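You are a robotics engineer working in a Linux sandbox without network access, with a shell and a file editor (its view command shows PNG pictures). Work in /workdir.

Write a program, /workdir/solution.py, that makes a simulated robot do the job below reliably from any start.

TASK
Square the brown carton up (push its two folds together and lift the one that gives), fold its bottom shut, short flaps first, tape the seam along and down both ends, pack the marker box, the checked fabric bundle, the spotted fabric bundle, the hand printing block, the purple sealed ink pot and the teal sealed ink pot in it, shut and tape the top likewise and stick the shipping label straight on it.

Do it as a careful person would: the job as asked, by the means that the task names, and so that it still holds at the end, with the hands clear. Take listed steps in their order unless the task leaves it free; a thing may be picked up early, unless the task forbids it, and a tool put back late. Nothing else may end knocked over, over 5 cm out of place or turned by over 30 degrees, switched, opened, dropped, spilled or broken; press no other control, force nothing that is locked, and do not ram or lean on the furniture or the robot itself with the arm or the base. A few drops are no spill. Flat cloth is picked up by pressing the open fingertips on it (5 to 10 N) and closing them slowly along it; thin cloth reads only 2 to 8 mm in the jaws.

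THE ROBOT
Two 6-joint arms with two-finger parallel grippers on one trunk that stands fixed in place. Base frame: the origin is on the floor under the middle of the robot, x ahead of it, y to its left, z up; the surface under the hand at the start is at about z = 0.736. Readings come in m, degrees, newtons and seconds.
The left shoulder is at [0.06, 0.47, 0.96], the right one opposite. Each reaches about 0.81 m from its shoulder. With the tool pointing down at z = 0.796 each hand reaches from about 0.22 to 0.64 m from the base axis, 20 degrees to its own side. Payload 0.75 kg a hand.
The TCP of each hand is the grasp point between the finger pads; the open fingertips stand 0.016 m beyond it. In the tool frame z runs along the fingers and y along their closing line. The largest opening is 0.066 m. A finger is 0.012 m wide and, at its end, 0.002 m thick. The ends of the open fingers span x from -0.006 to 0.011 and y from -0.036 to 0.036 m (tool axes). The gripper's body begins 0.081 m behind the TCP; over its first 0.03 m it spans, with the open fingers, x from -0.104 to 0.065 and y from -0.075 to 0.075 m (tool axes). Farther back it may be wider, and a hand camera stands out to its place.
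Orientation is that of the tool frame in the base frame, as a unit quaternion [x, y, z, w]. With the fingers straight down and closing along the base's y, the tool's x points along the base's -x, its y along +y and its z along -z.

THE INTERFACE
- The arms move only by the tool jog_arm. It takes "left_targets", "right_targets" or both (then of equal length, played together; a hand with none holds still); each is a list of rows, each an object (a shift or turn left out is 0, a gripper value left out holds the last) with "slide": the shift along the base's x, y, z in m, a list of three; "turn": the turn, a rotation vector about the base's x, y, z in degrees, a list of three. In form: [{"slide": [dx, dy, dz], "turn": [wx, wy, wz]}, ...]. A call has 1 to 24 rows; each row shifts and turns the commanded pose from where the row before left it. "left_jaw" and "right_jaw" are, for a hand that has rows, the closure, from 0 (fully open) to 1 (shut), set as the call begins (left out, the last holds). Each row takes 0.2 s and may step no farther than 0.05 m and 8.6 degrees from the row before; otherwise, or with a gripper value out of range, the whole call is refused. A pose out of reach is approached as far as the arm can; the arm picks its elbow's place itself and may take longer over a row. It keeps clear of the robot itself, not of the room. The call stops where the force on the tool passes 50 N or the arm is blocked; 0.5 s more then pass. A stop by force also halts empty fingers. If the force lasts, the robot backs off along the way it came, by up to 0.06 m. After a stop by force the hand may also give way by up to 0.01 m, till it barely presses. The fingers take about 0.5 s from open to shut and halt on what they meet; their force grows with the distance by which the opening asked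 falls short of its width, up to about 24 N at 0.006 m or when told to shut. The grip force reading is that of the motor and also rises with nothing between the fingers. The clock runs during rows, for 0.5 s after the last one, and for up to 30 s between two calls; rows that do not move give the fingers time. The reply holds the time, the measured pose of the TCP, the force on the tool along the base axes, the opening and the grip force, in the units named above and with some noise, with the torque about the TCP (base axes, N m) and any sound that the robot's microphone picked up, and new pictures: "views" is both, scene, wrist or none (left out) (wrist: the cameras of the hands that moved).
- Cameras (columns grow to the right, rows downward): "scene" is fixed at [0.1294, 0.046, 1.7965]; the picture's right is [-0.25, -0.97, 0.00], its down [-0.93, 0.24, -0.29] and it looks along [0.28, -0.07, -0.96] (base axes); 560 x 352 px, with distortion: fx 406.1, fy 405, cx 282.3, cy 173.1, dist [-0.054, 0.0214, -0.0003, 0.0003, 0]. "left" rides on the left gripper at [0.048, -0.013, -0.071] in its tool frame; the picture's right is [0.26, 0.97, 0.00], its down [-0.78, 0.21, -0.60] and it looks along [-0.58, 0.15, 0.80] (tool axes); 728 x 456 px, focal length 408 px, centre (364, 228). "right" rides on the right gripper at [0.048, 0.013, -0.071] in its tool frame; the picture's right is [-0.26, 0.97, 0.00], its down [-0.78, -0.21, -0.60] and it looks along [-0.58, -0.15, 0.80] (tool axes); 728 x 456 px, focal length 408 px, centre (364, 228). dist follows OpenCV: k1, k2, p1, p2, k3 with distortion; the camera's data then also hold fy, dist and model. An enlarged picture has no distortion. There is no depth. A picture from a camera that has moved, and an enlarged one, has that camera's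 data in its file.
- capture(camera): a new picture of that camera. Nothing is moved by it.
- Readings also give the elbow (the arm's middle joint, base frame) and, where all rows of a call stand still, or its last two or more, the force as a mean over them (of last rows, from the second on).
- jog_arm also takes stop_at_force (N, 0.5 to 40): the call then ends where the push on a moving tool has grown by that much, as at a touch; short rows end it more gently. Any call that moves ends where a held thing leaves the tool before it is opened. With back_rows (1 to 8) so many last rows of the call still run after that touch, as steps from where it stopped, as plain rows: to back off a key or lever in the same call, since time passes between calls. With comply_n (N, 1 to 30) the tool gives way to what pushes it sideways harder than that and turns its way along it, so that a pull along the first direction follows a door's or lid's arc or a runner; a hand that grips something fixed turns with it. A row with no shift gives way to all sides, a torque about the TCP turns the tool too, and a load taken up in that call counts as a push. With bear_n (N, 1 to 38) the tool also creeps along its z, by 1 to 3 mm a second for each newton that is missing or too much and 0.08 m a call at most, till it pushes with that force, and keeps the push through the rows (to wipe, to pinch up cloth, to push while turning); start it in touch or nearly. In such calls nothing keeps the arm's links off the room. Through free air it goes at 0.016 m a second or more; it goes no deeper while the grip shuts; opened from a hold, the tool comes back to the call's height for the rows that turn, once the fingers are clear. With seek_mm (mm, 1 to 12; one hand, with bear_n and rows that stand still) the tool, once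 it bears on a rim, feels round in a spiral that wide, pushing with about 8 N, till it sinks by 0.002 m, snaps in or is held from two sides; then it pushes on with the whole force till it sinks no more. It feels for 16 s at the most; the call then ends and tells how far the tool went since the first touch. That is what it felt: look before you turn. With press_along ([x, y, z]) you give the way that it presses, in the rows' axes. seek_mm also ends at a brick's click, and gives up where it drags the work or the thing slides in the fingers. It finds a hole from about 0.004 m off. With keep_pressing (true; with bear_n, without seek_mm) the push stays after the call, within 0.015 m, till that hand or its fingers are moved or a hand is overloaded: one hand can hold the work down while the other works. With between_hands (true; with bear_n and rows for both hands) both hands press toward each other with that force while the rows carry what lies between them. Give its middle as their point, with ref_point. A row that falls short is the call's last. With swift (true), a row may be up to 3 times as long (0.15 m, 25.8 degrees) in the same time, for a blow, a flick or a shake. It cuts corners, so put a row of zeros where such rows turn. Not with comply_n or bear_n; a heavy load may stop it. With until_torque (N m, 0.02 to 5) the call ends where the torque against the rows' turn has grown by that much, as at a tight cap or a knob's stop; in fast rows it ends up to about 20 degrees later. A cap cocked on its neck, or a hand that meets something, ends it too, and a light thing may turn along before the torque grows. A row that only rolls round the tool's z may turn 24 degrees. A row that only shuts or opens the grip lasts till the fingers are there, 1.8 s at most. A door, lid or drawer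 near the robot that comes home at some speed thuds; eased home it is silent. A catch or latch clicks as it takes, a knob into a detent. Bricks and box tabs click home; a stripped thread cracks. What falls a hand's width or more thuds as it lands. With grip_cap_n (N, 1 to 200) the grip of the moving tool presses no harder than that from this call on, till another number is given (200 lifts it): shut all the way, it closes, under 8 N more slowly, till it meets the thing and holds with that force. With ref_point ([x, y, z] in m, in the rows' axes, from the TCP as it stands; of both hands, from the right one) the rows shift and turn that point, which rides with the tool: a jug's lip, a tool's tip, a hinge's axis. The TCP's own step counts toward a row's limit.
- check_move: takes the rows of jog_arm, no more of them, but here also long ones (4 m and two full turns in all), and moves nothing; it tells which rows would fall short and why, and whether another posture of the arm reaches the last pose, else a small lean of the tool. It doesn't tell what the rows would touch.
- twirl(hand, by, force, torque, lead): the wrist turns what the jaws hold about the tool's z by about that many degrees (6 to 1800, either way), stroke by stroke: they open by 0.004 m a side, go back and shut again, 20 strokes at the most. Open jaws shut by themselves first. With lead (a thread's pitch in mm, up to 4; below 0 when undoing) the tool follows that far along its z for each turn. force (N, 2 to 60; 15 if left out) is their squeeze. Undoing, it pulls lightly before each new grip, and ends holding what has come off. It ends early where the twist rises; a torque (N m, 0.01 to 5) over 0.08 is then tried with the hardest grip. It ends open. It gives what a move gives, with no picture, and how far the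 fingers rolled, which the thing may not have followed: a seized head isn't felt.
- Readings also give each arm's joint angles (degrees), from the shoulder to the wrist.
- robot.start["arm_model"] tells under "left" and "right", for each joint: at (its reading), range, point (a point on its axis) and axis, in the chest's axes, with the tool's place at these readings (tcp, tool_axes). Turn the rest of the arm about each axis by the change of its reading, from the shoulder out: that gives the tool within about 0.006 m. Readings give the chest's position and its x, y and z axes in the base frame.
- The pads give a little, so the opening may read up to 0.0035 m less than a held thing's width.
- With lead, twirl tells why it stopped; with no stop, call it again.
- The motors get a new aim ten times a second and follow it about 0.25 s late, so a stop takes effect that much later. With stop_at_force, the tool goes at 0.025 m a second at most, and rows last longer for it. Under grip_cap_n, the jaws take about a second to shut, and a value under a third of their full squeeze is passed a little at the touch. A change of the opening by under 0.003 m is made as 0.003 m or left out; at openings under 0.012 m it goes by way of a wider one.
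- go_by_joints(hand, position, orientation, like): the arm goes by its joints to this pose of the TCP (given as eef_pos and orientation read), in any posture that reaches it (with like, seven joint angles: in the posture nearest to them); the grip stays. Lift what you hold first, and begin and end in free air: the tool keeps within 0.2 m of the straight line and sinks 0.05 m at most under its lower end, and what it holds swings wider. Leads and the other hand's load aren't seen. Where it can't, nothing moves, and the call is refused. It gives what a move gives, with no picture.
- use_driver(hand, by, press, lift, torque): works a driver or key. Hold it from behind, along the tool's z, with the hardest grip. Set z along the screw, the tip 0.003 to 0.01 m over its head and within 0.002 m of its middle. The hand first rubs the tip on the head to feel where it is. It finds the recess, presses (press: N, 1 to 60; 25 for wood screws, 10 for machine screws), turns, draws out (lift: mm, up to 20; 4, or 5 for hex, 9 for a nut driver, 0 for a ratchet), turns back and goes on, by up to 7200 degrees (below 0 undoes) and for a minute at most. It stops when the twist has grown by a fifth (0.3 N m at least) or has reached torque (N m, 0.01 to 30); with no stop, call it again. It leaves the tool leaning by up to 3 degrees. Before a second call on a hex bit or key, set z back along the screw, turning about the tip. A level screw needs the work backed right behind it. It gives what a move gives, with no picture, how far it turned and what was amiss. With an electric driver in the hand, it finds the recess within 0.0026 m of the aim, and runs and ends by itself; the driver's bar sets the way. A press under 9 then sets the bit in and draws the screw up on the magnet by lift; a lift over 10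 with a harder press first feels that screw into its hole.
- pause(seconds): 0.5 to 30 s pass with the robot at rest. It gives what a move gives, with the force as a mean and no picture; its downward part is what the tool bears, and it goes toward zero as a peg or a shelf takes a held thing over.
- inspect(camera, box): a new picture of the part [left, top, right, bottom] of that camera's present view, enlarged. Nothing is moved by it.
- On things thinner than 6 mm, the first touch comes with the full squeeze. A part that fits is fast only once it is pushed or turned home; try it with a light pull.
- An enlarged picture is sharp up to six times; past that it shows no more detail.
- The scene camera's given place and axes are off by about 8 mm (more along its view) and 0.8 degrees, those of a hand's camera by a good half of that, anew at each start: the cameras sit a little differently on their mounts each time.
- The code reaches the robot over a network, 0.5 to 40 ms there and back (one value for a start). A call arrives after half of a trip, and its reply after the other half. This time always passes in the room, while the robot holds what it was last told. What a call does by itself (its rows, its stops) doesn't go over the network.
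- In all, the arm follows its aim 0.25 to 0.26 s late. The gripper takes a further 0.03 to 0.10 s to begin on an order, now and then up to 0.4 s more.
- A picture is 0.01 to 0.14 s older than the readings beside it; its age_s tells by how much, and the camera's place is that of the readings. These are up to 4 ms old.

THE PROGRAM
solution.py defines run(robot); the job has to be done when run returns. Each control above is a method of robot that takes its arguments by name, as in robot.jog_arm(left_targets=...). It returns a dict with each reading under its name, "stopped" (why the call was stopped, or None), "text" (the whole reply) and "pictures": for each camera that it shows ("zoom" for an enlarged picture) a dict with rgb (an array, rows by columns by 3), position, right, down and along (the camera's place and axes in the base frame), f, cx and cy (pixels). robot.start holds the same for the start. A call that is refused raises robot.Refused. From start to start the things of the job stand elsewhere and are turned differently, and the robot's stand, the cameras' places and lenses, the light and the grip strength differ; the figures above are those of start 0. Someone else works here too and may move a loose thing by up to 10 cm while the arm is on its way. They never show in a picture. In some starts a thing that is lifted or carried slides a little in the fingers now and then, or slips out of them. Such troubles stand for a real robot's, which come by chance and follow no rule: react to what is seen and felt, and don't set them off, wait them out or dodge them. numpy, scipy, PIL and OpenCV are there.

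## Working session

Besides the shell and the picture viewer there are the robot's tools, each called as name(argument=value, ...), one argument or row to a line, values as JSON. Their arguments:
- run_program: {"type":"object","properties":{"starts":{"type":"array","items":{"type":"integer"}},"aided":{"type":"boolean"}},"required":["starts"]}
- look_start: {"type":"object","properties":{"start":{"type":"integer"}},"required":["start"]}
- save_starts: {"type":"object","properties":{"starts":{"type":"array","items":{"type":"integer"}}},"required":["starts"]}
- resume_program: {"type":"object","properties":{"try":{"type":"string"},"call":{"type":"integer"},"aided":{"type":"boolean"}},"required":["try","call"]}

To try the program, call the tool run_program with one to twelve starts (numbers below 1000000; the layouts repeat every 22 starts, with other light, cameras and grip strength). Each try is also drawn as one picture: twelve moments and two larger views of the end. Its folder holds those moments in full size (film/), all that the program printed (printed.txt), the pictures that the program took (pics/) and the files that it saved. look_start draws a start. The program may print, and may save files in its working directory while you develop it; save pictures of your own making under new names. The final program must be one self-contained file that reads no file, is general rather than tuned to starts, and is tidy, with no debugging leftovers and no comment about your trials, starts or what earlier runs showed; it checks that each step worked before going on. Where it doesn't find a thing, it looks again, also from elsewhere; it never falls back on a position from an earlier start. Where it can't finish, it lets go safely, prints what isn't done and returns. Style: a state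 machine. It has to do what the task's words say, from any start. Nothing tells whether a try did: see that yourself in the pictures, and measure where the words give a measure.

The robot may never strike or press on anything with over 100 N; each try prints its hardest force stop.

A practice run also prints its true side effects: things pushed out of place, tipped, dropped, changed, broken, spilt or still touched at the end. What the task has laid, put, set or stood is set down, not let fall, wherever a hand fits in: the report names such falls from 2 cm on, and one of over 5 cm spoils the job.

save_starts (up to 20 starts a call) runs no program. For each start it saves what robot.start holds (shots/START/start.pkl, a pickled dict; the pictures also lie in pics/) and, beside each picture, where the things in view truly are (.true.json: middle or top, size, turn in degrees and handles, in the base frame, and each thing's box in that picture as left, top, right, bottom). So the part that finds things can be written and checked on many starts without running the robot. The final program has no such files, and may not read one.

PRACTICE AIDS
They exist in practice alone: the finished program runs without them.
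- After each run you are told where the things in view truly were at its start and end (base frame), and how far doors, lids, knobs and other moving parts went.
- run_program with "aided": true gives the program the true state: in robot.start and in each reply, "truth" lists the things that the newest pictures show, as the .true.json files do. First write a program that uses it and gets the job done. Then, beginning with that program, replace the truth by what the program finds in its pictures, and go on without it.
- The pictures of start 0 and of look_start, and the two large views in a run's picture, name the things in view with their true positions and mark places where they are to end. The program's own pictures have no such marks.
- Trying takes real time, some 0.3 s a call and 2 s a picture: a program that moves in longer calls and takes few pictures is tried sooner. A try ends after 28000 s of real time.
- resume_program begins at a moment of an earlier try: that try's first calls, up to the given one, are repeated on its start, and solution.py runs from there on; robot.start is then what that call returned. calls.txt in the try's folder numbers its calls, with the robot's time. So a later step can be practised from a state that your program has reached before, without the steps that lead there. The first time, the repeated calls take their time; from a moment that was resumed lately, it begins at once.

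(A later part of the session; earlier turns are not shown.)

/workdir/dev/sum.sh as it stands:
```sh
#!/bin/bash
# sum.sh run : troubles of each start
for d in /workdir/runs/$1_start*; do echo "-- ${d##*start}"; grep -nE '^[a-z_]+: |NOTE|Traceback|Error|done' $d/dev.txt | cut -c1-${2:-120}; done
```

run_program(
  starts=[69,70,71,72,73,74,75,76,77,78,79,80],
  aided=true,
)

```text
start 69: the program ran to its end; ended at 1542 s after 1051 calls; force stops 0; side effects: none; picture: runs/161_start69/film.png
truly, at the start (base frame, m): brown carton middle [0.456, 0.062, 0.742], turned -102.0 degrees; marker box middle [0.657, 0.293, 0.751], turned -104.0 degrees; brown carton inside top [0.412, 0.071, 0.829], turned -102.0 degrees; checked fabric bundle middle [0.325, 0.412, 0.757], turned -70.0 degrees; spotted fabric bundle middle [0.51, 0.44, 0.757], turned -100.0 degrees; hand printing block middle [0.497, 0.31, 0.762], turned -96.0 degrees; sealed ink pot middle [0.335, 0.31, 0.761], turned -51.0 degrees; sealed ink pot middle [0.427, 0.311, 0.761], turned -79.0 degrees; shipping label middle [0.462, -0.485, 0.816], turned -81.0 degrees; brown carton back bottom flap middle [0.33, -0.085, 0.752], turned to 0.0 degrees (shut 90.0, open 0.0); brown carton front bottom flap middle [0.364, 0.081, 0.742], turned to 0.0 degrees (shut 90.0, open 0.0); brown carton back wall middle [0.421, -0.104, 0.752], turned to 178.0 degrees (shut 90.0, open 0.0); brown carton left bottom flap middle [0.375, 0.115, 0.749], turned to 0.0 degrees (shut 90.0, open 0.0); brown carton left wall middle [0.463, 0.097, 0.749], turned to 2.0 degrees (shut 90.0, open 0.0); brown carton back top flap middle [0.513, -0.123, 0.752], turned to 0.0 degrees (shut 90.0, open 0.0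); brown carton front top flap middle [0.548, 0.043, 0.742], turned to 0.0 degrees (shut 90.0, open 0.0)
truly, at the end (base frame, m): brown carton middle [0.463, 0.029, 0.793], turned -39.0 degrees; shipping label middle [0.396, -0.085, 0.846], turned -129.0 degrees; label feeder middle [0.488, -0.481, 0.778], turned -81.0 degrees
truly, parts that move: brown carton back bottom flap turns from 90 (shut) to 0 (open) degrees: 0 at the start, -9.9 to 90.3 on the way, 90 at the end; brown carton front bottom flap turns from 90 (shut) to 0 (open) degrees: 0 at the start, -1.1 to 90.3 on the way, 90 at the end; brown carton back wall turns from 90 (shut) to 0 (open) degrees: 178 at the start, 45 to 178 on the way, 90.3 at the end; brown carton left bottom flap turns from 90 (shut) to 0 (open) degrees: 0 at the start, 0 to 94.9 on the way, 89.7 at the end; brown carton left wall turns from 90 (shut) to 0 (open) degrees: 2 at the start, 2 to 135 on the way, 89.7 at the end; brown carton back top flap turns from 90 (shut) to 0 (open) degrees: 0 at the start, -2 to 90.3 on the way, 90.2 at the end; brown carton front top flap turns from 90 (shut) to 0 (open) degrees: 0 at the start, -9.7 to 90.3 on the way, 90.2 at the end; brown carton right top flap turns from 90 (shut) to 0 (open) degrees: -0 at the start, -0 to 90 on the way, 89.9 at the end

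start 70: the program ran to its end; ended at 1180 s after 810 calls; force stops 0; side effects: none; picture: runs/161_start70/film.png
truly, at the start (base frame, m): brown carton middle [0.362, 0.085, 0.733], turned -79.0 degrees; marker box middle [0.574, 0.275, 0.741], turned -74.0 degrees; brown carton inside top [0.318, 0.076, 0.82], turned -79.0 degrees; checked fabric bundle middle [0.327, 0.35, 0.747], turned -76.0 degrees; spotted fabric bundle middle [0.5, 0.4, 0.747], turned -63.0 degrees; hand printing block middle [0.457, 0.276, 0.753], turned -64.0 degrees; sealed ink pot middle [0.289, 0.257, 0.752], turned -59.0 degrees; sealed ink pot middle [0.382, 0.287, 0.752], turned -81.0 degrees; shipping label middle [0.523, -0.508, 0.807], turned -67.0 degrees; brown carton back wall middle [0.396, -0.082, 0.743], turned to 178.0 degrees (shut 90.0, open 0.0); brown carton back bottom flap middle [0.304, -0.1, 0.743], turned to 0.0 degrees (shut 90.0, open 0.0); brown carton back top flap middle [0.488, -0.063, 0.743], turned to 0.0 degrees (shut 90.0, open 0.0); brown carton front bottom flap middle [0.27, 0.066, 0.733], turned to 0.0 degrees (shut 90.0, open 0.0); brown carton left wall middle [0.355, 0.119, 0.74], turned to 2.0 degrees (shut 90.0, open 0.0); brown carton left bottom flap middle [0.267, 0.101, 0.74], turned to 0.0 degrees (shut 90.0, open 0.0); brown carton front top flap middle [0.454, 0.103, 0.733], turned to 0.0 degrees (shut 90.0, open 0.0)
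truly, at the end (base frame, m): brown carton middle [0.462, 0.029, 0.784], turned -38.0 degrees; shipping label middle [0.419, -0.106, 0.836], turned -129.0 degrees; tissue paper pack middle [0.501, 0.567, 0.746], turned -82.0 degrees
truly, parts that move: brown carton back wall turns from 90 (shut) to 0 (open) degrees: 178 at the start, 45.3 to 178 on the way, 91 at the end; brown carton back bottom flap turns from 90 (shut) to 0 (open) degrees: 0 at the start, -8.3 to 90.3 on the way, 90 at the end; brown carton back top flap turns from 90 (shut) to 0 (open) degrees: 0 at the start, -18.3 to 90.3 on the way, 90.2 at the end; brown carton front bottom flap turns from 90 (shut) to 0 (open) degrees: 0 at the start, -3.5 to 90.3 on the way, 90 at the end; brown carton left wall turns from 90 (shut) to 0 (open) degrees: 2 at the start, 2 to 134.7 on the way, 89 at the end; brown carton left bottom flap turns from 90 (shut) to 0 (open) degrees: 0 at the start, -0.3 to 94.1 on the way, 89.7 at the end; brown carton front top flap turns from 90 (shut) to 0 (open) degrees: 0 at the start, -7.5 to 90.3 on the way, 90.2 at the end; brown carton left top flap turns from 90 (shut) to 0 (open) degrees: 0 at the start, 0 to 93.3 on the way, 89.9 at the end

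start 71: the program ran to its end; ended at 1197 s after 808 calls; force stops 0; side effects: none; picture: runs/161_start71/film.png
truly, at the start (base frame, m): brown carton middle [0.456, 0.044, 0.735], turned -91.0 degrees; marker box middle [0.636, 0.265, 0.743], turned -95.0 degrees; brown carton inside top [0.412, 0.045, 0.821], turned -91.0 degrees; checked fabric bundle middle [0.383, 0.335, 0.749], turned -86.0 degrees; spotted fabric bundle middle [0.528, 0.332, 0.749], turned -86.0 degrees; hand printing block middle [0.535, 0.232, 0.754], turned -83.0 degrees; sealed ink pot middle [0.355, 0.236, 0.753], turned -71.0 degrees; sealed ink pot middle [0.445, 0.234, 0.753], turned -71.0 degrees; shipping label middle [0.44, -0.496, 0.808], turned -91.0 degrees; brown carton left bottom flap middle [0.367, 0.081, 0.742], turned to 0.0 degrees (shut 90.0, open 0.0); brown carton left wall middle [0.457, 0.079, 0.742], turned to 2.0 degrees (shut 90.0, open 0.0); brown carton front bottom flap middle [0.363, 0.046, 0.735], turned to 0.0 degrees (shut 90.0, open 0.0); brown carton back bottom flap middle [0.359, -0.124, 0.744], turned to 0.0 degrees (shut 90.0, open 0.0); brown carton left top flap middle [0.547, 0.077, 0.742], turned to 0.0 degrees (shut 90.0, open 0.0); brown carton back wall middle [0.453, -0.126, 0.744], turned to 178.0 degrees (shut 90.0, open 0.0); brown carton front top flap middle [0.55, 0.042, 0.735], turned to 0.0 degrees (shut 90.0, open 0.0)
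truly, at the end (base frame, m): brown carton middle [0.463, 0.033, 0.785], turned -37.0 degrees; shipping label middle [0.397, -0.081, 0.838], turned -126.0 degrees; label feeder middle [0.466, -0.497, 0.77], turned -91.0 degrees
truly, parts that move: brown carton left bottom flap turns from 90 (shut) to 0 (open) degrees: 0 at the start, 0 to 90.9 on the way, 89.7 at the end; brown carton left wall turns from 90 (shut) to 0 (open) degrees: 2 at the start, 2 to 135 on the way, 89 at the end; brown carton front bottom flap turns from 90 (shut) to 0 (open) degrees: 0 at the start, -1.8 to 90.3 on the way, 90 at the end; brown carton back bottom flap turns from 90 (shut) to 0 (open) degrees: 0 at the start, -8.8 to 90.3 on the way, 90 at the end; brown carton left top flap turns from 90 (shut) to 0 (open) degrees: 0 at the start, -1.3 to 92.3 on the way, 89.9 at the end; brown carton back wall turns from 90 (shut) to 0 (open) degrees: 178 at the start, 45 to 178 on the way, 91 at the end; brown carton front top flap turns from 90 (shut) to 0 (open) degrees: 0 at the start, -6.8 to 90.3 on the way, 90.1 at the end; brown carton back top flap turns from 90 (shut) to 0 (open) degrees: 0 at the start, -1.8 to 90.3 on the way, 90.2 at the end

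start 72: the program ran to its end; ended at 1553 s after 1039 calls; force stops 0; side effects: none; picture: runs/161_start72/film.png
truly, at the start (base frame, m): brown carton middle [0.458, 0.027, 0.739], turned -95.0 degrees; marker box middle [0.652, 0.235, 0.747], turned -99.0 degrees; brown carton inside top [0.413, 0.031, 0.825], turned -95.0 degrees; checked fabric bundle middle [0.404, 0.323, 0.753], turned -90.0 degrees; spotted fabric bundle middle [0.549, 0.31, 0.753], turned -90.0 degrees; hand printing block middle [0.55, 0.21, 0.758], turned -87.0 degrees; sealed ink pot middle [0.37, 0.226, 0.757], turned -75.0 degrees; sealed ink pot middle [0.46, 0.218, 0.757], turned -75.0 degrees; shipping label middle [0.404, -0.51, 0.812], turned -95.0 degrees; brown carton back bottom flap middle [0.349, -0.134, 0.748], turned to 0.0 degrees (shut 90.0, open 0.0); tissue paper pack middle [0.621, 0.499, 0.752], turned -93.0 degrees; brown carton front bottom flap middle [0.364, 0.035, 0.739], turned to 0.0 degrees (shut 90.0, open 0.0); brown carton left bottom flap middle [0.371, 0.07, 0.745], turned to 0.0 degrees (shut 90.0, open 0.0); brown carton right bottom flap middle [0.35, -0.169, 0.742], turned to -0.0 degrees (shut 90.0, open 0.0); brown carton back wall middle [0.443, -0.142, 0.748], turned to 178.0 degrees (shut 90.0, open 0.0); brown carton left wall middle [0.461, 0.062, 0.745], turned to 2.0 degrees (shut 90.0, open 0.0)
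truly, at the end (base frame, m): brown carton middle [0.462, 0.034, 0.789], turned -37.0 degrees; shipping label middle [0.392, -0.083, 0.842], turned -126.0 degrees; label feeder middle [0.43, -0.513, 0.774], turned -95.0 degrees; red tape gun middle [0.457, -0.359, 0.766], turned -2.0 degrees
truly, parts that move: brown carton back bottom flap turns from 90 (shut) to 0 (open) degrees: 0 at the start, -8.4 to 90.3 on the way, 90 at the end; brown carton front bottom flap turns from 90 (shut) to 0 (open) degrees: 0 at the start, -1.1 to 90.3 on the way, 90 at the end; brown carton left bottom flap turns from 90 (shut) to 0 (open) degrees: 0 at the start, 0 to 96.3 on the way, 89.7 at the end; brown carton right bottom flap turns from 90 (shut) to 0 (open) degrees: -0 at the start, -1.6 to 90.1 on the way, 89.7 at the end; brown carton back wall turns from 90 (shut) to 0 (open) degrees: 178 at the start, 45 to 178 on the way, 90.8 at the end; brown carton left wall turns from 90 (shut) to 0 (open) degrees: 2 at the start, 2 to 135 on the way, 89.2 at the end; brown carton right wall turns from 90 (shut) to 0 (open) degrees: 2 at the start, 2 to 135 on the way, 89.2 at the end; brown carton back top flap turns from 90 (shut) to 0 (open) degrees: 0 at the start, -0.8 to 90.3 on the way, 90.1 at the end

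start 73: the program ran to its end; ended at 1229 s after 833 calls; force stops 0; side effects: none; picture: runs/161_start73/film.png
truly, at the start (base frame, m): brown carton middle [0.445, 0.024, 0.74], turned -93.0 degrees; marker box middle [0.631, 0.24, 0.748], turned -97.0 degrees; brown carton inside top [0.4, 0.026, 0.826], turned -93.0 degrees; checked fabric bundle middle [0.379, 0.318, 0.754], turned -88.0 degrees; spotted fabric bundle middle [0.524, 0.31, 0.754], turned -88.0 degrees; hand printing block middle [0.529, 0.21, 0.759], turned -85.0 degrees; sealed ink pot middle [0.349, 0.219, 0.758], turned -73.0 degrees; sealed ink pot middle [0.439, 0.215, 0.758], turned -73.0 degrees; shipping label middle [0.413, -0.515, 0.813], turned -93.0 degrees; brown carton back bottom flap middle [0.342, -0.141, 0.75], turned to 0.0 degrees (shut 90.0, open 0.0); brown carton front bottom flap middle [0.351, 0.029, 0.74], turned to 0.0 degrees (shut 90.0, open 0.0); brown carton left bottom flap middle [0.357, 0.064, 0.747], turned to 0.0 degrees (shut 90.0, open 0.0); brown carton back wall middle [0.436, -0.146, 0.75], turned to 178.0 degrees (shut 90.0, open 0.0); brown carton left wall middle [0.446, 0.059, 0.747], turned to 2.0 degrees (shut 90.0, open 0.0); brown carton back top flap middle [0.53, -0.15, 0.75], turned to 0.0 degrees (shut 90.0, open 0.0); brown carton left top flap middle [0.536, 0.055, 0.747], turned to 0.0 degrees (shut 90.0, open 0.0)
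truly, at the end (base frame, m): brown carton middle [0.469, 0.031, 0.79], turned -40.0 degrees; shipping label middle [0.398, -0.077, 0.843], turned -128.0 degrees; label feeder middle [0.439, -0.516, 0.775], turned -93.0 degrees; red tape gun middle [0.46, -0.365, 0.767], turned 0.0 degrees
truly, parts that move: brown carton back bottom flap turns from 90 (shut) to 0 (open) degrees: 0 at the start, -9.6 to 90.3 on the way, 90 at the end; brown carton front bottom flap turns from 90 (shut) to 0 (open) degrees: 0 at the start, -2 to 90.3 on the way, 90 at the end; brown carton left bottom flap turns from 90 (shut) to 0 (open) degrees: 0 at the start, 0 to 94.9 on the way, 89.7 at the end; brown carton back wall turns from 90 (shut) to 0 (open) degrees: 178 at the start, 45 to 178 on the way, 90.6 at the end; brown carton left wall turns from 90 (shut) to 0 (open) degrees: 2 at the start, 2 to 135 on the way, 89.4 at the end; brown carton back top flap turns from 90 (shut) to 0 (open) degrees: 0 at the start, -1 to 90.3 on the way, 90.2 at the end; brown carton left top flap turns from 90 (shut) to 0 (open) degrees: 0 at the start, -1.2 to 90 on the way, 89.9 at the end; brown carton front top flap turns from 90 (shut) to 0 (open) degrees: 0 at the start, -12.4 to 90.3 on the way, 90.2 at the end

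start 74: the program ran to its end; ended at 1174 s after 777 calls; force stops 0; side effects: none; picture: runs/161_start74/film.png
truly, at the start (base frame, m): brown carton middle [0.433, 0.107, 0.745], turned -84.0 degrees; marker box middle [0.584, 0.348, 0.753], turned -88.0 degrees; brown carton inside top [0.389, 0.102, 0.832], turned -84.0 degrees; checked fabric bundle middle [0.324, 0.387, 0.759], turned -79.0 degrees; spotted fabric bundle middle [0.468, 0.402, 0.759], turned -79.0 degrees; hand printing block middle [0.488, 0.303, 0.765], turned -76.0 degrees; sealed ink pot middle [0.309, 0.285, 0.764], turned -64.0 degrees; sealed ink pot middle [0.399, 0.294, 0.764], turned -64.0 degrees; shipping label middle [0.483, -0.431, 0.818], turned -84.0 degrees; brown carton back bottom flap middle [0.357, -0.072, 0.755], turned to 0.0 degrees (shut 90.0, open 0.0); tissue paper pack middle [0.503, 0.601, 0.758], turned -82.0 degrees; brown carton front bottom flap middle [0.34, 0.097, 0.745], turned to 0.0 degrees (shut 90.0, open 0.0); brown carton back wall middle [0.45, -0.062, 0.755], turned to 178.0 degrees (shut 90.0, open 0.0); brown carton left bottom flap middle [0.34, 0.133, 0.752], turned to 0.0 degrees (shut 90.0, open 0.0); brown carton left wall middle [0.429, 0.142, 0.752], turned to 2.0 degrees (shut 90.0, open 0.0); brown carton back top flap middle [0.544, -0.053, 0.755], turned to 0.0 degrees (shut 90.0, open 0.0)
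truly, at the end (base frame, m): brown carton middle [0.468, 0.027, 0.796], turned -41.0 degrees; shipping label middle [0.4, -0.089, 0.848], turned -131.0 degrees; label feeder middle [0.509, -0.428, 0.781], turned -84.0 degrees; tissue paper pack middle [0.503, 0.601, 0.758], turned -82.0 degrees
truly, parts that move: brown carton back bottom flap turns from 90 (shut) to 0 (open) degrees: 0 at the start, -10.9 to 90.3 on the way, 90 at the end; brown carton front bottom flap turns from 90 (shut) to 0 (open) degrees: 0 at the start, -1.7 to 90.3 on the way, 90 at the end; brown carton back wall turns from 90 (shut) to 0 (open) degrees: 178 at the start, 45 to 178 on the way, 89.6 at the end; brown carton left bottom flap turns from 90 (shut) to 0 (open) degrees: 0 at the start, 0 to 90.8 on the way, 89.7 at the end; brown carton left wall turns from 90 (shut) to 0 (open) degrees: 2 at the start, 2 to 135 on the way, 90.4 at the end; brown carton back top flap turns from 90 (shut) to 0 (open) degrees: 0 at the start, -1.2 to 90.3 on the way, 90.2 at the end; brown carton front top flap turns from 90 (shut) to 0 (open) degrees: 0 at the start, -17.1 to 90.3 on the way, 90.2 at the end; brown carton left top flap turns from 90 (shut) to 0 (open) degrees: 0 at the start, -1.2 to 90.5 on the way, 89.9 at the end

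start 75: the program ran to its end; ended at 1199 s after 806 calls; force stops 0; side effects: none; picture: runs/161_start75/film.png
truly, at the start (base frame, m): brown carton middle [0.428, 0.06, 0.734], turned -74.0 degrees; marker box middle [0.641, 0.184, 0.742], turned -106.0 degrees; brown carton inside top [0.385, 0.047, 0.821], turned -74.0 degrees; checked fabric bundle middle [0.391, 0.367, 0.748], turned -77.0 degrees; spotted fabric bundle middle [0.526, 0.357, 0.748], turned -89.0 degrees; hand printing block middle [0.56, 0.285, 0.754], turned -92.0 degrees; sealed ink pot middle [0.359, 0.244, 0.753], turned -59.0 degrees; sealed ink pot middle [0.433, 0.259, 0.753], turned -68.0 degrees; shipping label middle [0.428, -0.524, 0.807], turned -76.0 degrees; brown carton back bottom flap middle [0.386, -0.129, 0.744], turned to 0.0 degrees (shut 90.0, open 0.0); brown carton back wall middle [0.476, -0.103, 0.744], turned to 178.0 degrees (shut 90.0, open 0.0); brown carton front bottom flap middle [0.338, 0.034, 0.734], turned to 0.0 degrees (shut 90.0, open 0.0); brown carton left bottom flap middle [0.332, 0.068, 0.741], turned to 0.0 degrees (shut 90.0, open 0.0); brown carton left wall middle [0.418, 0.094, 0.741], turned to 2.0 degrees (shut 90.0, open 0.0); brown carton left top flap middle [0.505, 0.119, 0.741], turned to 0.0 degrees (shut 90.0, open 0.0); brown carton back top flap middle [0.566, -0.076, 0.744], turned to 0.0 degrees (shut 90.0, open 0.0)
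truly, at the end (base frame, m): brown carton middle [0.466, 0.035, 0.785], turned -38.0 degrees; shipping label middle [0.404, -0.082, 0.837], turned -128.0 degrees; label feeder middle [0.453, -0.518, 0.77], turned -76.0 degrees
truly, parts that move: brown carton back bottom flap turns from 90 (shut) to 0 (open) degrees: 0 at the start, -10 to 90.3 on the way, 90 at the end; brown carton back wall turns from 90 (shut) to 0 (open) degrees: 178 at the start, 45 to 178 on the way, 90.9 at the end; brown carton front bottom flap turns from 90 (shut) to 0 (open) degrees: 0 at the start, -2.5 to 90.3 on the way, 90 at the end; brown carton left bottom flap turns from 90 (shut) to 0 (open) degrees: 0 at the start, 0 to 91.3 on the way, 89.7 at the end; brown carton left wall turns from 90 (shut) to 0 (open) degrees: 2 at the start, 2 to 135 on the way, 89.1 at the end; brown carton left top flap turns from 90 (shut) to 0 (open) degrees: 0 at the start, -1.3 to 91.3 on the way, 89.9 at the end; brown carton back top flap turns from 90 (shut) to 0 (open) degrees: 0 at the start, -1.1 to 90.3 on the way, 90.2 at the end; brown carton right bottom flap turns from 90 (shut) to 0 (open) degrees: -0 at the start, -1.7 to 90 on the way, 89.7 at the end

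start 76: the program ran to its end; ended at 1254 s after 855 calls; force stops 0; side effects: none; picture: runs/161_start76/film.png
truly, at the start (base frame, m): brown carton middle [0.443, 0.031, 0.739], turned -107.0 degrees; marker box middle [0.637, 0.218, 0.747], turned -102.0 degrees; brown carton inside top [0.4, 0.044, 0.826], turned -107.0 degrees; checked fabric bundle middle [0.402, 0.354, 0.753], turned -82.0 degrees; spotted fabric bundle middle [0.523, 0.313, 0.753], turned -118.0 degrees; hand printing block middle [0.521, 0.216, 0.759], turned -76.0 degrees; sealed ink pot middle [0.352, 0.238, 0.758], turned -95.0 degrees; sealed ink pot middle [0.438, 0.216, 0.758], turned -79.0 degrees; shipping label middle [0.402, -0.558, 0.812], turned -87.0 degrees; brown carton back bottom flap middle [0.304, -0.105, 0.749], turned to 0.0 degrees (shut 90.0, open 0.0); brown carton back wall middle [0.394, -0.132, 0.749], turned to 178.0 degrees (shut 90.0, open 0.0); brown carton front bottom flap middle [0.353, 0.058, 0.739], turned to 0.0 degrees (shut 90.0, open 0.0); brown carton left bottom flap middle [0.367, 0.09, 0.746], turned to 0.0 degrees (shut 90.0, open 0.0); brown carton back top flap middle [0.484, -0.159, 0.749], turned to 0.0 degrees (shut 90.0, open 0.0); brown carton left wall middle [0.453, 0.064, 0.746], turned to 2.0 degrees (shut 90.0, open 0.0); brown carton front top flap middle [0.533, 0.004, 0.739], turned to 0.0 degrees (shut 90.0, open 0.0)
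truly, at the end (base frame, m): brown carton middle [0.464, 0.036, 0.79], turned -37.0 degrees; shipping label middle [0.4, -0.077, 0.842], turned -127.0 degrees; label feeder middle [0.428, -0.557, 0.775], turned -87.0 degrees; red tape gun middle [0.445, -0.368, 0.766], turned -6.0 degrees
truly, parts that move: brown carton back bottom flap turns from 90 (shut) to 0 (open) degrees: 0 at the start, -11.4 to 90.3 on the way, 90 at the end; brown carton back wall turns from 90 (shut) to 0 (open) degrees: 178 at the start, 45 to 178 on the way, 90.9 at the end; brown carton front bottom flap turns from 90 (shut) to 0 (open) degrees: 0 at the start, -1.1 to 90.3 on the way, 90 at the end; brown carton left bottom flap turns from 90 (shut) to 0 (open) degrees: 0 at the start, -0.1 to 93.4 on the way, 89.7 at the end; brown carton back top flap turns from 90 (shut) to 0 (open) degrees: 0 at the start, -0.7 to 90.3 on the way, 90.2 at the end; brown carton left wall turns from 90 (shut) to 0 (open) degrees: 2 at the start, 2 to 135 on the way, 89.1 at the end; brown carton front top flap turns from 90 (shut) to 0 (open) degrees: 0 at the start, -15.5 to 90.3 on the way, 90.2 at the end; brown carton right top flap turns from 90 (shut) to 0 (open) degrees: -0 at the start, -0 to 90 on the way, 89.9 at the end

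start 77: the program ran to its end; ended at 1303 s after 888 calls; force stops 0; side effects: none; picture: runs/161_start77/film.png
truly, at the start (base frame, m): brown carton middle [0.414, 0.019, 0.733], turned -104.0 degrees; marker box middle [0.624, 0.175, 0.742], turned -88.0 degrees; brown carton inside top [0.371, 0.029, 0.82], turned -104.0 degrees; checked fabric bundle middle [0.386, 0.355, 0.748], turned -107.0 degrees; spotted fabric bundle middle [0.548, 0.316, 0.748], turned -99.0 degrees; hand printing block middle [0.506, 0.201, 0.753], turned -91.0 degrees; sealed ink pot middle [0.353, 0.21, 0.752], turned -74.0 degrees; sealed ink pot middle [0.435, 0.206, 0.752], turned -84.0 degrees; shipping label middle [0.339, -0.547, 0.807], turned -104.0 degrees; brown carton back bottom flap middle [0.282, -0.123, 0.743], turned to 0.0 degrees (shut 90.0, open 0.0); brown carton back wall middle [0.373, -0.146, 0.743], turned to 178.0 degrees (shut 90.0, open 0.0); brown carton back top flap middle [0.464, -0.169, 0.743], turned to 0.0 degrees (shut 90.0, open 0.0); brown carton front bottom flap middle [0.323, 0.041, 0.733], turned to 0.0 degrees (shut 90.0, open 0.0); brown carton left bottom flap middle [0.336, 0.075, 0.74], turned to 0.0 degrees (shut 90.0, open 0.0); brown carton left wall middle [0.423, 0.053, 0.74], turned to 2.0 degrees (shut 90.0, open 0.0); brown carton front top flap middle [0.505, -0.004, 0.733], turned to 0.0 degrees (shut 90.0, open 0.0)
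truly, at the end (base frame, m): brown carton middle [0.463, 0.028, 0.784], turned -39.0 degrees; shipping label middle [0.39, -0.085, 0.837], turned -129.0 degrees; label feeder middle [0.364, -0.553, 0.769], turned -104.0 degrees
truly, parts that move: brown carton back bottom flap turns from 90 (shut) to 0 (open) degrees: 0 at the start, -11.3 to 90.3 on the way, 90 at the end; brown carton back wall turns from 90 (shut) to 0 (open) degrees: 178 at the start, 45 to 178 on the way, 90.8 at the end; brown carton back top flap turns from 90 (shut) to 0 (open) degrees: 0 at the start, -0.8 to 90.3 on the way, 90.2 at the end; brown carton front bottom flap turns from 90 (shut) to 0 (open) degrees: 0 at the start, -1.5 to 90.3 on the way, 90 at the end; brown carton left bottom flap turns from 90 (shut) to 0 (open) degrees: 0 at the start, 0 to 94.1 on the way, 89.7 at the end; brown carton left wall turns from 90 (shut) to 0 (open) degrees: 2 at the start, 2 to 135 on the way, 89.2 at the end; brown carton front top flap turns from 90 (shut) to 0 (open) degrees: 0 at the start, -17.3 to 90.3 on the way, 90.2 at the end; brown carton right top flap turns from 90 (shut) to 0 (open) degrees: -0 at the start, -0.1 to 90 on the way, 89.9 at the end

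start 78: the program ran to its end; ended at 1175 s after 802 calls; force stops 0; side effects: none; picture: runs/161_start78/film.png
truly, at the start (base frame, m): brown carton middle [0.443, 0.05, 0.737], turned -95.0 degrees; marker box middle [0.66, 0.324, 0.745], turned -117.0 degrees; brown carton inside top [0.399, 0.054, 0.823], turned -95.0 degrees; checked fabric bundle middle [0.37, 0.404, 0.751], turned -99.0 degrees; spotted fabric bundle middle [0.518, 0.383, 0.751], turned -104.0 degrees; hand printing block middle [0.563, 0.268, 0.756], turned -95.0 degrees; sealed ink pot middle [0.333, 0.282, 0.755], turned -96.0 degrees; sealed ink pot middle [0.442, 0.253, 0.755], turned -49.0 degrees; shipping label middle [0.4, -0.496, 0.81], turned -99.0 degrees; brown carton back bottom flap middle [0.335, -0.111, 0.746], turned to 0.0 degrees (shut 90.0, open 0.0); brown carton back wall middle [0.428, -0.119, 0.746], turned to 178.0 degrees (shut 90.0, open 0.0); brown carton front bottom flap middle [0.35, 0.058, 0.737], turned to 0.0 degrees (shut 90.0, open 0.0); brown carton left bottom flap middle [0.357, 0.093, 0.744], turned to 0.0 degrees (shut 90.0, open 0.0); brown carton left wall middle [0.446, 0.085, 0.744], turned to 2.0 degrees (shut 90.0, open 0.0); brown carton back top flap middle [0.521, -0.128, 0.746], turned to 0.0 degrees (shut 90.0, open 0.0); brown carton front top flap middle [0.537, 0.042, 0.737], turned to 0.0 degrees (shut 90.0, open 0.0)
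truly, at the end (base frame, m): brown carton middle [0.468, 0.039, 0.787], turned -36.0 degrees; shipping label middle [0.399, -0.076, 0.84], turned -126.0 degrees; label feeder middle [0.426, -0.5, 0.772], turned -99.0 degrees
truly, parts that move: brown carton back bottom flap turns from 90 (shut) to 0 (open) degrees: 0 at the start, -9.3 to 90.3 on the way, 90 at the end; brown carton back wall turns from 90 (shut) to 0 (open) degrees: 178 at the start, 45 to 178 on the way, 90.8 at the end; brown carton front bottom flap turns from 90 (shut) to 0 (open) degrees: 0 at the start, -2.5 to 90.3 on the way, 90 at the end; brown carton left bottom flap turns from 90 (shut) to 0 (open) degrees: 0 at the start, 0 to 95.9 on the way, 89.7 at the end; brown carton left wall turns from 90 (shut) to 0 (open) degrees: 2 at the start, 2 to 135 on the way, 89.2 at the end; brown carton back top flap turns from 90 (shut) to 0 (open) degrees: 0 at the start, -0.6 to 90.3 on the way, 90.2 at the end; brown carton front top flap turns from 90 (shut) to 0 (open) degrees: 0 at the start, -15.9 to 90.3 on the way, 90.2 at the end; brown carton right wall turns from 90 (shut) to 0 (open) degrees: 2 at the start, 2 to 135 on the way, 89.2 at the end

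start 79: the program ran to its end; ended at 759 s after 526 calls; force stops 0; side effects: none; picture: runs/161_start79/film.png
truly, at the start (base frame, m): brown carton middle [0.461, 0.088, 0.744], turned -82.0 degrees; marker box middle [0.685, 0.385, 0.752], turned -125.0 degrees; brown carton inside top [0.417, 0.082, 0.831], turned -82.0 degrees; checked fabric bundle middle [0.4, 0.452, 0.758], turned -44.0 degrees; spotted fabric bundle middle [0.533, 0.433, 0.758], turned -87.0 degrees; hand printing block middle [0.588, 0.298, 0.764], turned -86.0 degrees; sealed ink pot middle [0.398, 0.33, 0.763], turned -79.0 degrees; sealed ink pot middle [0.473, 0.328, 0.763], turned -64.0 degrees; shipping label middle [0.616, -0.44, 0.817], turned -111.0 degrees; brown carton left bottom flap middle [0.367, 0.11, 0.751], turned to 0.0 degrees (shut 90.0, open 0.0); brown carton left wall middle [0.456, 0.123, 0.751], turned to 2.0 degrees (shut 90.0, open 0.0); brown carton front bottom flap middle [0.369, 0.074, 0.744], turned to 0.0 degrees (shut 90.0, open 0.0); brown carton back bottom flap middle [0.393, -0.094, 0.754], turned to 0.0 degrees (shut 90.0, open 0.0); brown carton left top flap middle [0.545, 0.136, 0.751], turned to 0.0 degrees (shut 90.0, open 0.0); brown carton back wall middle [0.486, -0.08, 0.754], turned to 178.0 degrees (shut 90.0, open 0.0); brown carton front top flap middle [0.554, 0.102, 0.744], turned to 0.0 degrees (shut 90.0, open 0.0)
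truly, at the end (base frame, m): brown carton middle [0.484, 0.023, 0.795], turned -87.0 degrees; marker box middle [0.436, -0.032, 0.759], turned 93.0 degrees; brown carton inside top [0.398, 0.019, 0.75], turned -87.0 degrees; checked fabric bundle middle [0.433, 0.074, 0.765], turned 180.0 degrees; spotted fabric bundle middle [0.533, 0.433, 0.758], turned -87.0 degrees; hand printing block middle [0.588, 0.298, 0.764], turned -86.0 degrees; sealed ink pot middle [0.398, 0.33, 0.763], turned -79.0 degrees; sealed ink pot middle [0.473, 0.328, 0.763], turned -64.0 degrees; shipping label middle [0.616, -0.44, 0.817], turned -111.0 degrees
truly, parts that move: brown carton left bottom flap turns from 90 (shut) to 0 (open) degrees: 0 at the start, 0 to 91.3 on the way, 89.8 at the end; brown carton left wall turns from 90 (shut) to 0 (open) degrees: 2 at the start, 2 to 135 on the way, 89 at the end; brown carton front bottom flap turns from 90 (shut) to 0 (open) degrees: 0 at the start, -2.5 to 90.3 on the way, 90.1 at the end; brown carton back bottom flap turns from 90 (shut) to 0 (open) degrees: 0 at the start, -11.1 to 90.3 on the way, 90.1 at the end; brown carton left top flap turns from 90 (shut) to 0 (open) degrees: 0 at the start, -2.3 to 0.2 on the way, -0.9 at the end; brown carton back wall turns from 90 (shut) to 0 (open) degrees: 178 at the start, 45 to 178 on the way, 91 at the end; brown carton front top flap turns from 90 (shut) to 0 (open) degrees: 0 at the start, -13.2 to 0.6 on the way, -1.3 at the end; brown carton back top flap turns from 90 (shut) to 0 (open) degrees: 0 at the start, -0.7 to 0.8 on the way, -0.5 at the end

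start 80: the program ran to its end; ended at 1237 s after 834 calls; force stops 0; side effects: none; picture: runs/161_start80/film.png
truly, at the start (base frame, m): brown carton middle [0.394, 0.055, 0.732], turned -79.0 degrees; marker box middle [0.598, 0.288, 0.74], turned -90.0 degrees; brown carton inside top [0.35, 0.047, 0.819], turned -79.0 degrees; checked fabric bundle middle [0.323, 0.401, 0.746], turned -91.0 degrees; spotted fabric bundle middle [0.456, 0.374, 0.746], turned -105.0 degrees; hand printing block middle [0.506, 0.279, 0.752], turned -73.0 degrees; sealed ink pot middle [0.312, 0.257, 0.751], turned -92.0 degrees; sealed ink pot middle [0.402, 0.264, 0.751], turned -65.0 degrees; shipping label middle [0.498, -0.502, 0.805], turned -89.0 degrees; brown carton front bottom flap middle [0.302, 0.038, 0.732], turned to 0.0 degrees (shut 90.0, open 0.0); brown carton left bottom flap middle [0.299, 0.073, 0.739], turned to 0.0 degrees (shut 90.0, open 0.0); brown carton back bottom flap middle [0.334, -0.129, 0.742], turned to 0.0 degrees (shut 90.0, open 0.0); brown carton left wall middle [0.387, 0.09, 0.739], turned to 2.0 degrees (shut 90.0, open 0.0); brown carton back wall middle [0.426, -0.112, 0.742], turned to 178.0 degrees (shut 90.0, open 0.0); tissue paper pack middle [0.519, 0.576, 0.745], turned -83.0 degrees; brown carton left top flap middle [0.476, 0.107, 0.739], turned to 0.0 degrees (shut 90.0, open 0.0)
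truly, at the end (base frame, m): brown carton middle [0.454, 0.037, 0.782], turned -38.0 degrees; shipping label middle [0.39, -0.078, 0.835], turned -128.0 degrees; label feeder middle [0.524, -0.501, 0.768], turned -89.0 degrees
truly, parts that move: brown carton front bottom flap turns from 90 (shut) to 0 (open) degrees: 0 at the start, -2.3 to 90.3 on the way, 90 at the end; brown carton left bottom flap turns from 90 (shut) to 0 (open) degrees: 0 at the start, 0 to 90 on the way, 89.7 at the end; brown carton back bottom flap turns from 90 (shut) to 0 (open) degrees: 0 at the start, -11.1 to 90.3 on the way, 90 at the end; brown carton left wall turns from 90 (shut) to 0 (open) degrees: 2 at the start, 2 to 135 on the way, 89.3 at the end; brown carton back wall turns from 90 (shut) to 0 (open) degrees: 178 at the start, 45 to 178 on the way, 90.7 at the end; brown carton left top flap turns from 90 (shut) to 0 (open) degrees: 0 at the start, -1.2 to 90 on the way, 89.9 at the end; brown carton front top flap turns from 90 (shut) to 0 (open) degrees: 0 at the start, -16.8 to 90.3 on the way, 90.1 at the end; brown carton back top flap turns from 90 (shut) to 0 (open) degrees: 0 at the start, -1.3 to 90.3 on the way, 90.2 at the end
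```

```bash
cd /workdir; dev/sum.sh 161
```

```text
-- 69
39:tape_seam: the tape did not run onto the far half
96:take_good: the checked fabric bundle has been moved
170:tape_far_end: the tape did not run onto the far end
207:   1050 done [-4.  1. -0.] 0 0 [-1. -0.] op 0.0101 e [0. 0. 1.]
209:All done.
-- 70
159:   809 done [-1.  1. -0.] -1 0 [-0.  1.] op 0.0103 e [-1. -0. -0.]
161:All done.
-- 71
159:   807 done [0. 4. 1.] 1 0 [-0.  1.] op 0.0101 e [-1. -0.  1.]
161:All done.
-- 72
12:square_up: the folds do not give
82:draw_good_near: the marker box has been moved
185:take_label: the shipping label has been moved
198:   1038 done [ 3. -2.  1.] 0 0 [1. 2.] op 0.01 e [-0. -1. -1.]
200:All done.
-- 73
9:square_up: the folds do not give
166:   832 done [-7.  5. -1.] 2 0 [-1. -1.] op 0.0099 e [ 2. -1. -1.]
168:All done.
-- 74
160:   776 done [ 1. -1. -3.] -1 0 [-3. -2.] op 0.0099 e [-1. -0.  0.]
162:All done.
-- 75
164:   805 done [ 5.  6. -1.] 0 0 [-1. -1.] op 0.0101 e [-1.  0.  0.]
166:All done.
-- 76
9:square_up: the folds do not give
171:   854 done [ 1.  7. -1.] 1 0 [-1. -1.] op 0.0101 e [-0.  1.  0.]
173:All done.
-- 77
9:square_up: the folds do not give
39:take_gun: the tape gun slides in the fingers
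114:take_good: the purple ink pot has been moved
155:take_gun: the tape gun slides in the fingers
190:   887 done [-2. -7. -2.] -1 0 [-3.  0.] op 0.0099 e [-1. -0.  1.]
192:All done.
-- 78
152:755 NOTE right hand out of reach, approached as far as the arm can: row 3 (row 3: the arm would meet the robot's bod
153:take_label: a pose was out of reach
162:   801 done [ 5.  3. -0.] 1 0 [-1. -0.] op 0.01 e [ 0.  0. -0.]
164:All done.
-- 79
77:421 NOTE left hand out of reach, approached as far as the arm can: row 1 (row 1: the arm can't take that pose from th
78:stow_good: a pose was out of reach
85:take_good: the checked fabric bundle is not to be seen
92:take_good: the checked fabric bundle is not to be seen
99:take_good: the checked fabric bundle is not to be seen
106:take_good: the checked fabric bundle is not to be seen
109:Not done: pack the checked fabric bundle; pack the spotted fabric bundle; pack the hand printing block; pack the pur
-- 80
75:take_good: the checked fabric bundle has been moved
167:   833 done [-10.   1.  -1.] 1 0 [-1. -1.] op 0.01 e [ 0. -3.  2.]
169:All done.
```

```bash
cd /workdir; sed -n 68,92p runs/161_start79/dev.txt | cut -c1-260; sed -n 149,154p runs/161_start78/dev.txt | cut -c1-260; sed -n '/# ---- packing/,$p' src/60_job.py
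```

```text
    cc [-0.3  1.4  0.3]
    in: mark [ 25. -54.  16.] 0 
== 393 next_good t=594 k=0.57
== 393 take_good1 t=594 k=0.57
      card 0.88 hid 0.00 table 0.015   394  seen [0.414 0.019] 2 th 90/None err [5. 3. 2.] 1.2 t90 
      site off 6 0
    checke scene [-1. -2.] 0 hand [-1. -1.] 0 sh 0.60
== 406 stow_good1 t=610 k=0.57
    cc [-0.2  1.  -0.1]
421 NOTE left hand out of reach, approached as far as the arm can: row 1 (row 1: the arm can't take that pose from this posture; short by 0.0 m and 3.0 degrees)
stow_good: a pose was out of reach
== 421 review_good t=630 k=0.57
      card 0.82 hid 0.00 table 0.014   429  seen [0.403 0.021] 3 th 90/None err [5. 2. 2.] 0.2 t90 
      site off 17 1
== 429 take_good2 t=644 k=0.57
      card 0.82 hid 0.00 table 0.014   430  seen [0.403 0.021] 3 th 90/None err [5. 2. 2.] 0.2 t90 
      site off 17 1
take_good: the checked fabric bundle is not to be seen
== 450 review_good1 t=670 k=0.57
      card 0.82 hid 0.00 table 0.014   453  seen [0.403 0.021] 3 th 90/None err [5. 2. 2.] 0.2 t90 
      site off 17 1
== 453 take_good3 t=672 k=0.57
      card 0.82 hid 0.00 table 0.014   454  seen [0.403 0.021] 3 th 90/None err [5. 2. 2.] 0.2 t90 
      site off 17 1
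take_good: the checked fabric bundle is not to be seen
      card 0.98 hid 0.00 table 0.009   741  seen [ 0.411 -0.029] 53 th 90/None err [-3. -3.  1.] -0.1 t90 
      site off 11 2
    shippi scene [7. 5.] -1 hand [7. 5.] -1 sh 0.99
755 NOTE right hand out of reach, approached as far as the arm can: row 3 (row 3: the arm would meet the robot's body; short by 0.004 m and 0.0 degrees)
take_label: a pose was out of reach
== 755 review_label t=1107 k=0.71
    # ---- packing

    def let_go(self):
        rig, right = self.rig, self.right
        rig.grip({right: 0.046})
        rig.move({right: [right.goal.moved(self.carton.pose.R @ shift) for shift in (vec(0, -0.035, 0.06), vec(-0.03, -0.1, 0.07))]}, speed=0.08)
        rig.park(right)
        return self.take_good

    def best_grip(self, good, pose, grips):
        """Of some grips on a good at a pose, the hand's pose that is easiest and keeps clear, and its merit."""
        hand, carton = hand_points(good.gape), [np.vstack(self.carton.pieces())]

        def merit(grip):
            q, points = posture(1, grip), grip.points(hand)
            if ease(q) < -20:
                return -200
            room = min(self.room(points, good), clearance(points, carton) - 0.009, 0.004)
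            return min(ease(q), 3) + 1500 * room - 25 * abs(grip.R[2, 1]) - 0.01 * abs(q[5] + 40)

        best = max((pose.then(placed(0, 0, 0, turn)).then(grip) for grip in grips for turn in range(0, 360, good.period)), key=merit)
        return best, merit(best)

    def square_grip(self, good):
        """The grip with which a good can be stowed, if the hand can take it so where it lies."""
        grip = self.best_grip(good, good.pose, good.square_grips)[0]
        return grip if ease(posture(1, grip)) > -2 else None

    @property
    def above_pick(self):
        """Higher than the carton's flaps, and a little farther from them."""
        return lifted(1, self.pick.moved(0.1 * level(shoulder(1) - self.pick.p)), 0.235)

    def grip_good(self, grip):
        rig, left, good = self.rig, self.left, self.goods[0]
        self.pick, over = grip, grip.moved(0.045 * UP)
        rig.swing({left: posture(1, self.above_pick)}, jaws={left: good.gape - 0.007 * (self.mishaps % 2)})
        rig.move({left: over})
        rig.settle(left)
        closing = level(grip.R[:, 1])
        grip = grip.moved(0.7 * closing * (closing @ self.confirm(good, self.past_carton(rig.look(left)))))
        for height in (0.028, 0.014, 0):
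            rig.move({left: grip.moved(height * UP)}, speed=0.04)
            if left.lag()[2] < -0.008:
                raise Trouble(f"the fingers do not get down beside the {good.name}")
        rig.settle(left, within=0.002, tries=1)
        self.grip_gently(left, good.width, good.squeeze)

    def grip_gently(self, arm, width, force):
        """A gentle grip is slow, and stalls while a fingertip brushes the table."""
        self.rig.grip({arm: SHUT}, grip_cap_n=force)
        for _ in range(2):
            if arm.opening > width + 0.002:
                self.rig.move({arm: arm.goal.moved(0.002 * UP)}, speed=0.003)

    def take_good(self):
        rig, left, good = self.rig, self.left, self.goods[0]
        self.see_carton()
        if not self.stands_at(self.standing_sites[1], 0.03, 8):
            raise Trouble("the carton has strayed from its place")
        self.find(good, left)
        if self.carton.contains(good.pose.p):
            return self.next_good
        grip = self.square_grip(good)
        if not grip:
            return self.draw_good_near
        self.grip_good(grip)
        self.check_good()
        rig.move({left: grip.moved(0.045 * UP)}, speed=0.05)
        self.check_good()
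        rig.move({left: self.above_pick}, speed=0.12)
        return self.stow_good

    def draw_good_near(self):
        """Take a good that lies too far off for a square grip any way at all, and slide it to a better place."""
        rig, left, good = self.rig, self.left, self.goods[0]
        grip, start = self.best_grip(good, good.pose, good.far_grips)[0], good.pose
        body = np.array(list(itertools.product(*np.linspace(good.low, good.high, 5).T)))
        home = bearing(shoulder(1) - start.p)

        def hand(pose):
            return pose.then(start.inverse().then(grip))

        def merit(pose):
            swept = np.vstack([start.toward(pose, done).points(body) for done in (0.5, 1)])
            room = min(self.room(swept, good), clearance(swept, [np.vstack(self.carton.pieces())]), 0.008)
            return (self.best_grip(good, pose, [good.grip()])[1] + self.best_grip(good, pose, [start.inverse().then(grip)])[1]
                    + 1000 * room - 40 * norm(pose.p - start.p) - 0.02 * abs(wrap(pose.yaw - start.yaw)))

        shifts = [np.zeros(3)] + [length * heading(home + aside) for length in (0.025, 0.05, 0.08) for aside in (-50, 0, 50)]
        end = max((start.swung(start.p, UP, turn).moved(shift) for shift in shifts for turn in range(-45, 46, 15)), key=merit)
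        self.grip_good(grip)
        rig.move({left: [hand(start.toward(end, done)).moved(0.002 * (done < 1) * UP) for done in (0, 0.33, 0.67, 1)]}, speed=0.04)
        self.withdraw(left)
        self.find(good, left)
        if not self.square_grip(good):
            raise Trouble(f"the {good.name} is still out of reach")
        return self.take_good

    def put_down_good(self):
        """If the left hand holds a good, put it back where it lay."""
        rig, left = self.rig, self.left
        if left.holds and left.opening > 0.01 and self.pick:
            if norm(left.goal.p - self.pick.p) > 0.06:
                self.rise(left)
                rig.swing({left: posture(1, self.above_pick)}, speed=0.12)
                rig.move({left: self.pick.moved(0.045 * UP)}, speed=0.12)
            place, self.pick = self.pick, None
            rig.move({left: place}, speed=0.03)

    def review_good(self):
        self.put_down_good()
        self.withdraw(*self.rig.arms)
        self.see_carton()
        return self.take_good if self.stands_at(self.standing_sites[1], 0.022, 6) else self.brace

    def check_good(self):
        if abs(self.left.opening - self.goods[0].width + 0.002) > 0.006:
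            raise Trouble(f"the {self.goods[0].name} is not in the hand")

    def stow_good(self):
        rig, left, good, carton = self.rig, self.left, self.goods[0], self.carton.pose
        hand = carton.then(good.stowed())
        inward = carton.R @ (-0.25 * good.slot.p[1] * Y)
        entry = tip_at(carton.at(0, 0.025 - good.along, 0.23), carton.R @ pitched(-Y, good.lean + 12))
        rig.swing({left: posture(1, entry)}, speed=0.12)
        self.confirm_carton()
        self.check_good()
        rig.move({left: hand.moved(inward + 0.12 * UP)}, speed=0.06)
        rig.settle(left)
        for height in (0.09, 0.07, 0.05, 0.03, 0.01):
            rig.move({left: hand.moved(inward * min(1, height / 0.1) + height * UP)}, speed=0.05)
            if height > 0.02 and left.lag()[2] < -0.01:
                raise Trouble("the hand does not go into the carton")
        rig.move({left: hand.moved(-0.001 * UP)}, speed=0.02)
        rig.settle(left, within=0.002, tries=1)
        rig.grip({left: good.width + 0.009})
        rig.move({left: [hand.moved(inward * 0.5 + 0.05 * UP), hand.moved(inward + 0.12 * UP), entry]}, speed=0.07)
        rig.grip({left: SHUT}, grip_cap_n=good.squeeze)
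        if left.opening > 0.01:
            raise Trouble(f"the {good.name} has come out again")
        rig.grip({left: WIDE}, grip_cap_n=200)
        rig.park(left)
        return self.next_good

    def next_good(self):
        self.goods.pop(0)
        self.pick = None
        self.end_stage()
        return self.take_good if self.goods else self.brace

    # ---- labelling

    def take_label(self):
        """Pinch the end of the label that stands out from the feeder, and peel it off."""
        rig, right = self.rig, self.right
        self.slide_carton(self.taping_sites[1], slack=(0.03, 8))
        self.find(self.label, right, LABEL_HEIGHT)
        label = self.label.pose

        def before(slant, bend):
            return posture(-1, label.then(label_grip(slant).moved(-0.035 * heading(slant))), bend)

        self.slant, bend = max(itertools.product(range(55, 81, 5), (1, -1)),
                               key=lambda way: min(ease(before(*way)), 0) + 0.4 * way[0] - way[1])
        grip, near = label.then(label_grip(self.slant)), before(self.slant, bend)
        rig.swing({right: raised(-1, near, 0.2)}, jaws={right: 0.026})
        rig.swing({right: near})
        rig.settle(right)
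        self.confirm(self.label, rig.overlook(label.p, 0.14), 0.004)
        rig.move({right: grip}, speed=0.04)
        rig.settle(right, tries=1)
        rig.grip({right: SHUT})
        rig.move({right: [grip.moved(label.R @ shift) for shift in (vec(-0.01, 0, 0.01), vec(-0.02, 0, 0.07))]}, speed=0.03)
        self.see_label_in_hand()
        rig.swing({right: raised(-1, right.goal_q, 0.19)}, speed=0.12)
        return self.lay_label

    def see_label_in_hand(self):
        """The hand's pose in the frame of the label that hangs from it."""
        grip = label_grip(self.slant)
        held = self.right.pose.then(grip.inverse())
        view = self.rig.overlook(held.p, 0.12)

        def pieces(x, y, yaw):
            return [held.then(placed(x, y, 0, yaw)).points(piece) for piece in hanging_label()]

        x, y, yaw = fit([view], self.label.colours, pieces, (0, 0, 0), (0.005, 0.005, 5), doubt=0.4)
        if share(view, self.label.colours, outline(view, pieces(x, y, yaw))) < 0.5 or math.hypot(x, y) > 0.014:
            raise Trouble("the label does not hang from the fingers")
        return grip if math.hypot(x, y) < 0.004 and abs(yaw) < 3 else placed(x, y, 0, yaw).inverse().then(grip)

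    @property
    def label_place(self):
        """On the front flap, along the seam; farther from the robot where the wrist needs the room."""
        place = self.carton.lid.then(placed(-0.0445, 0, 0, -90))
        lack = 0.185 - place.then(label_grip(self.slant)).at(0, 0, -HAND)[0]
        return place.moved(np.clip(lack / place.R[0, 0], 0, 0.05) * place.R[:, 0])

    def lay_label(self):
        """Let the hanging end of the label down on the carton, then the rest."""
        rig, right, place = self.rig, self.right, self.label_place
        way = [place.then(placed(*shift, 0)) for shift in ((0.013, 0.004, 0.07), (0.01, 0.004, 0.045), (0.001, 0.002, 0.025), (-0.003, 0.002, 0.011))]
        over = posture(-1, way[0].then(label_grip(self.slant)), -1)
        rig.swing({right: raised(-1, over, 0.14)}, speed=0.15)
        rig.swing({right: over}, speed=0.1)
        rig.settle(right)
        self.confirm_carton(SHUT_FLAPS)
        grip = self.see_label_in_hand()
        rig.move({right: way[0].then(grip)}, speed=0.03)
        rig.settle(right)
        self.label_laid = True
        rig.move({right: [pose.then(grip) for pose in way[1:]]}, speed=0.025)
        return self.press_label

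    def press_label(self):
        """Hold the label down while the right hand slips out, and press it on all over."""
        rig, left, right, place = self.rig, self.left, self.right, self.label_place

        def fingertips(along, height=0.0):
            return place.then(touching(vec(along, 0, height), UP, pitched(heading(-20), 43)))

        def press(along):
            left.relax()
            rig.move({left: left.goal.moved(0.012 * UP)}, speed=0.05)
            rig.move({left: fingertips(along, 0.012)}, speed=0.08)
            left.push_point, left.push = TIP, -8 * UP
            rig.move({left: fingertips(along)}, speed=0.02)

        rig.swing({left: raised(1, posture(1, fingertips(0.01)), 0.08)}, jaws={left: 0.03})
        press(0.01)
        if norm(right.goal.p - place.p) < 0.1:
            rig.move({right: right.goal.moved(0.003 * UP)}, speed=0.01, jaws={right: 0.01})
            rig.move({right: right.goal.moved(place.R @ vec(-0.012, -0.03, 0))}, speed=0.02)
            rig.move({right: right.goal.moved(place.R @ vec(0.02, -0.03, 0.12))}, speed=0.08)
        rig.park(right)
        for along in (0.047, 0.029, -0.01, -0.029, -0.047):
            press(along)
        self.withdraw(left)
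        return self.check_label

    def check_label(self):
        self.see_carton(SHUT_FLAPS)
        lid = self.carton.lid
        labels = self.label.search(self.rig.overlook(lid.p, 0.16), lid.p[2], lid.p, 0.15)
        if not any(abs(wrap(label.yaw - lid.yaw, 90)) < 6 and norm(label.p - self.label_place.p) < 0.03 for label in labels):
            raise Trouble("the label is not straight on the carton")
        self.end_stage()

    def review_label(self):
        right = self.right
        if self.label_laid:
            self.withdraw(self.left)
            return self.press_label
        if right.jaw == SHUT and self.mishaps % 2:
            self.rise(right, 0.3)
            self.see_carton(SHUT_FLAPS)
            return self.lay_label
        self.withdraw(*self.rig.arms)
        return self.take_label


def run(robot):
    Job(robot).run()
```

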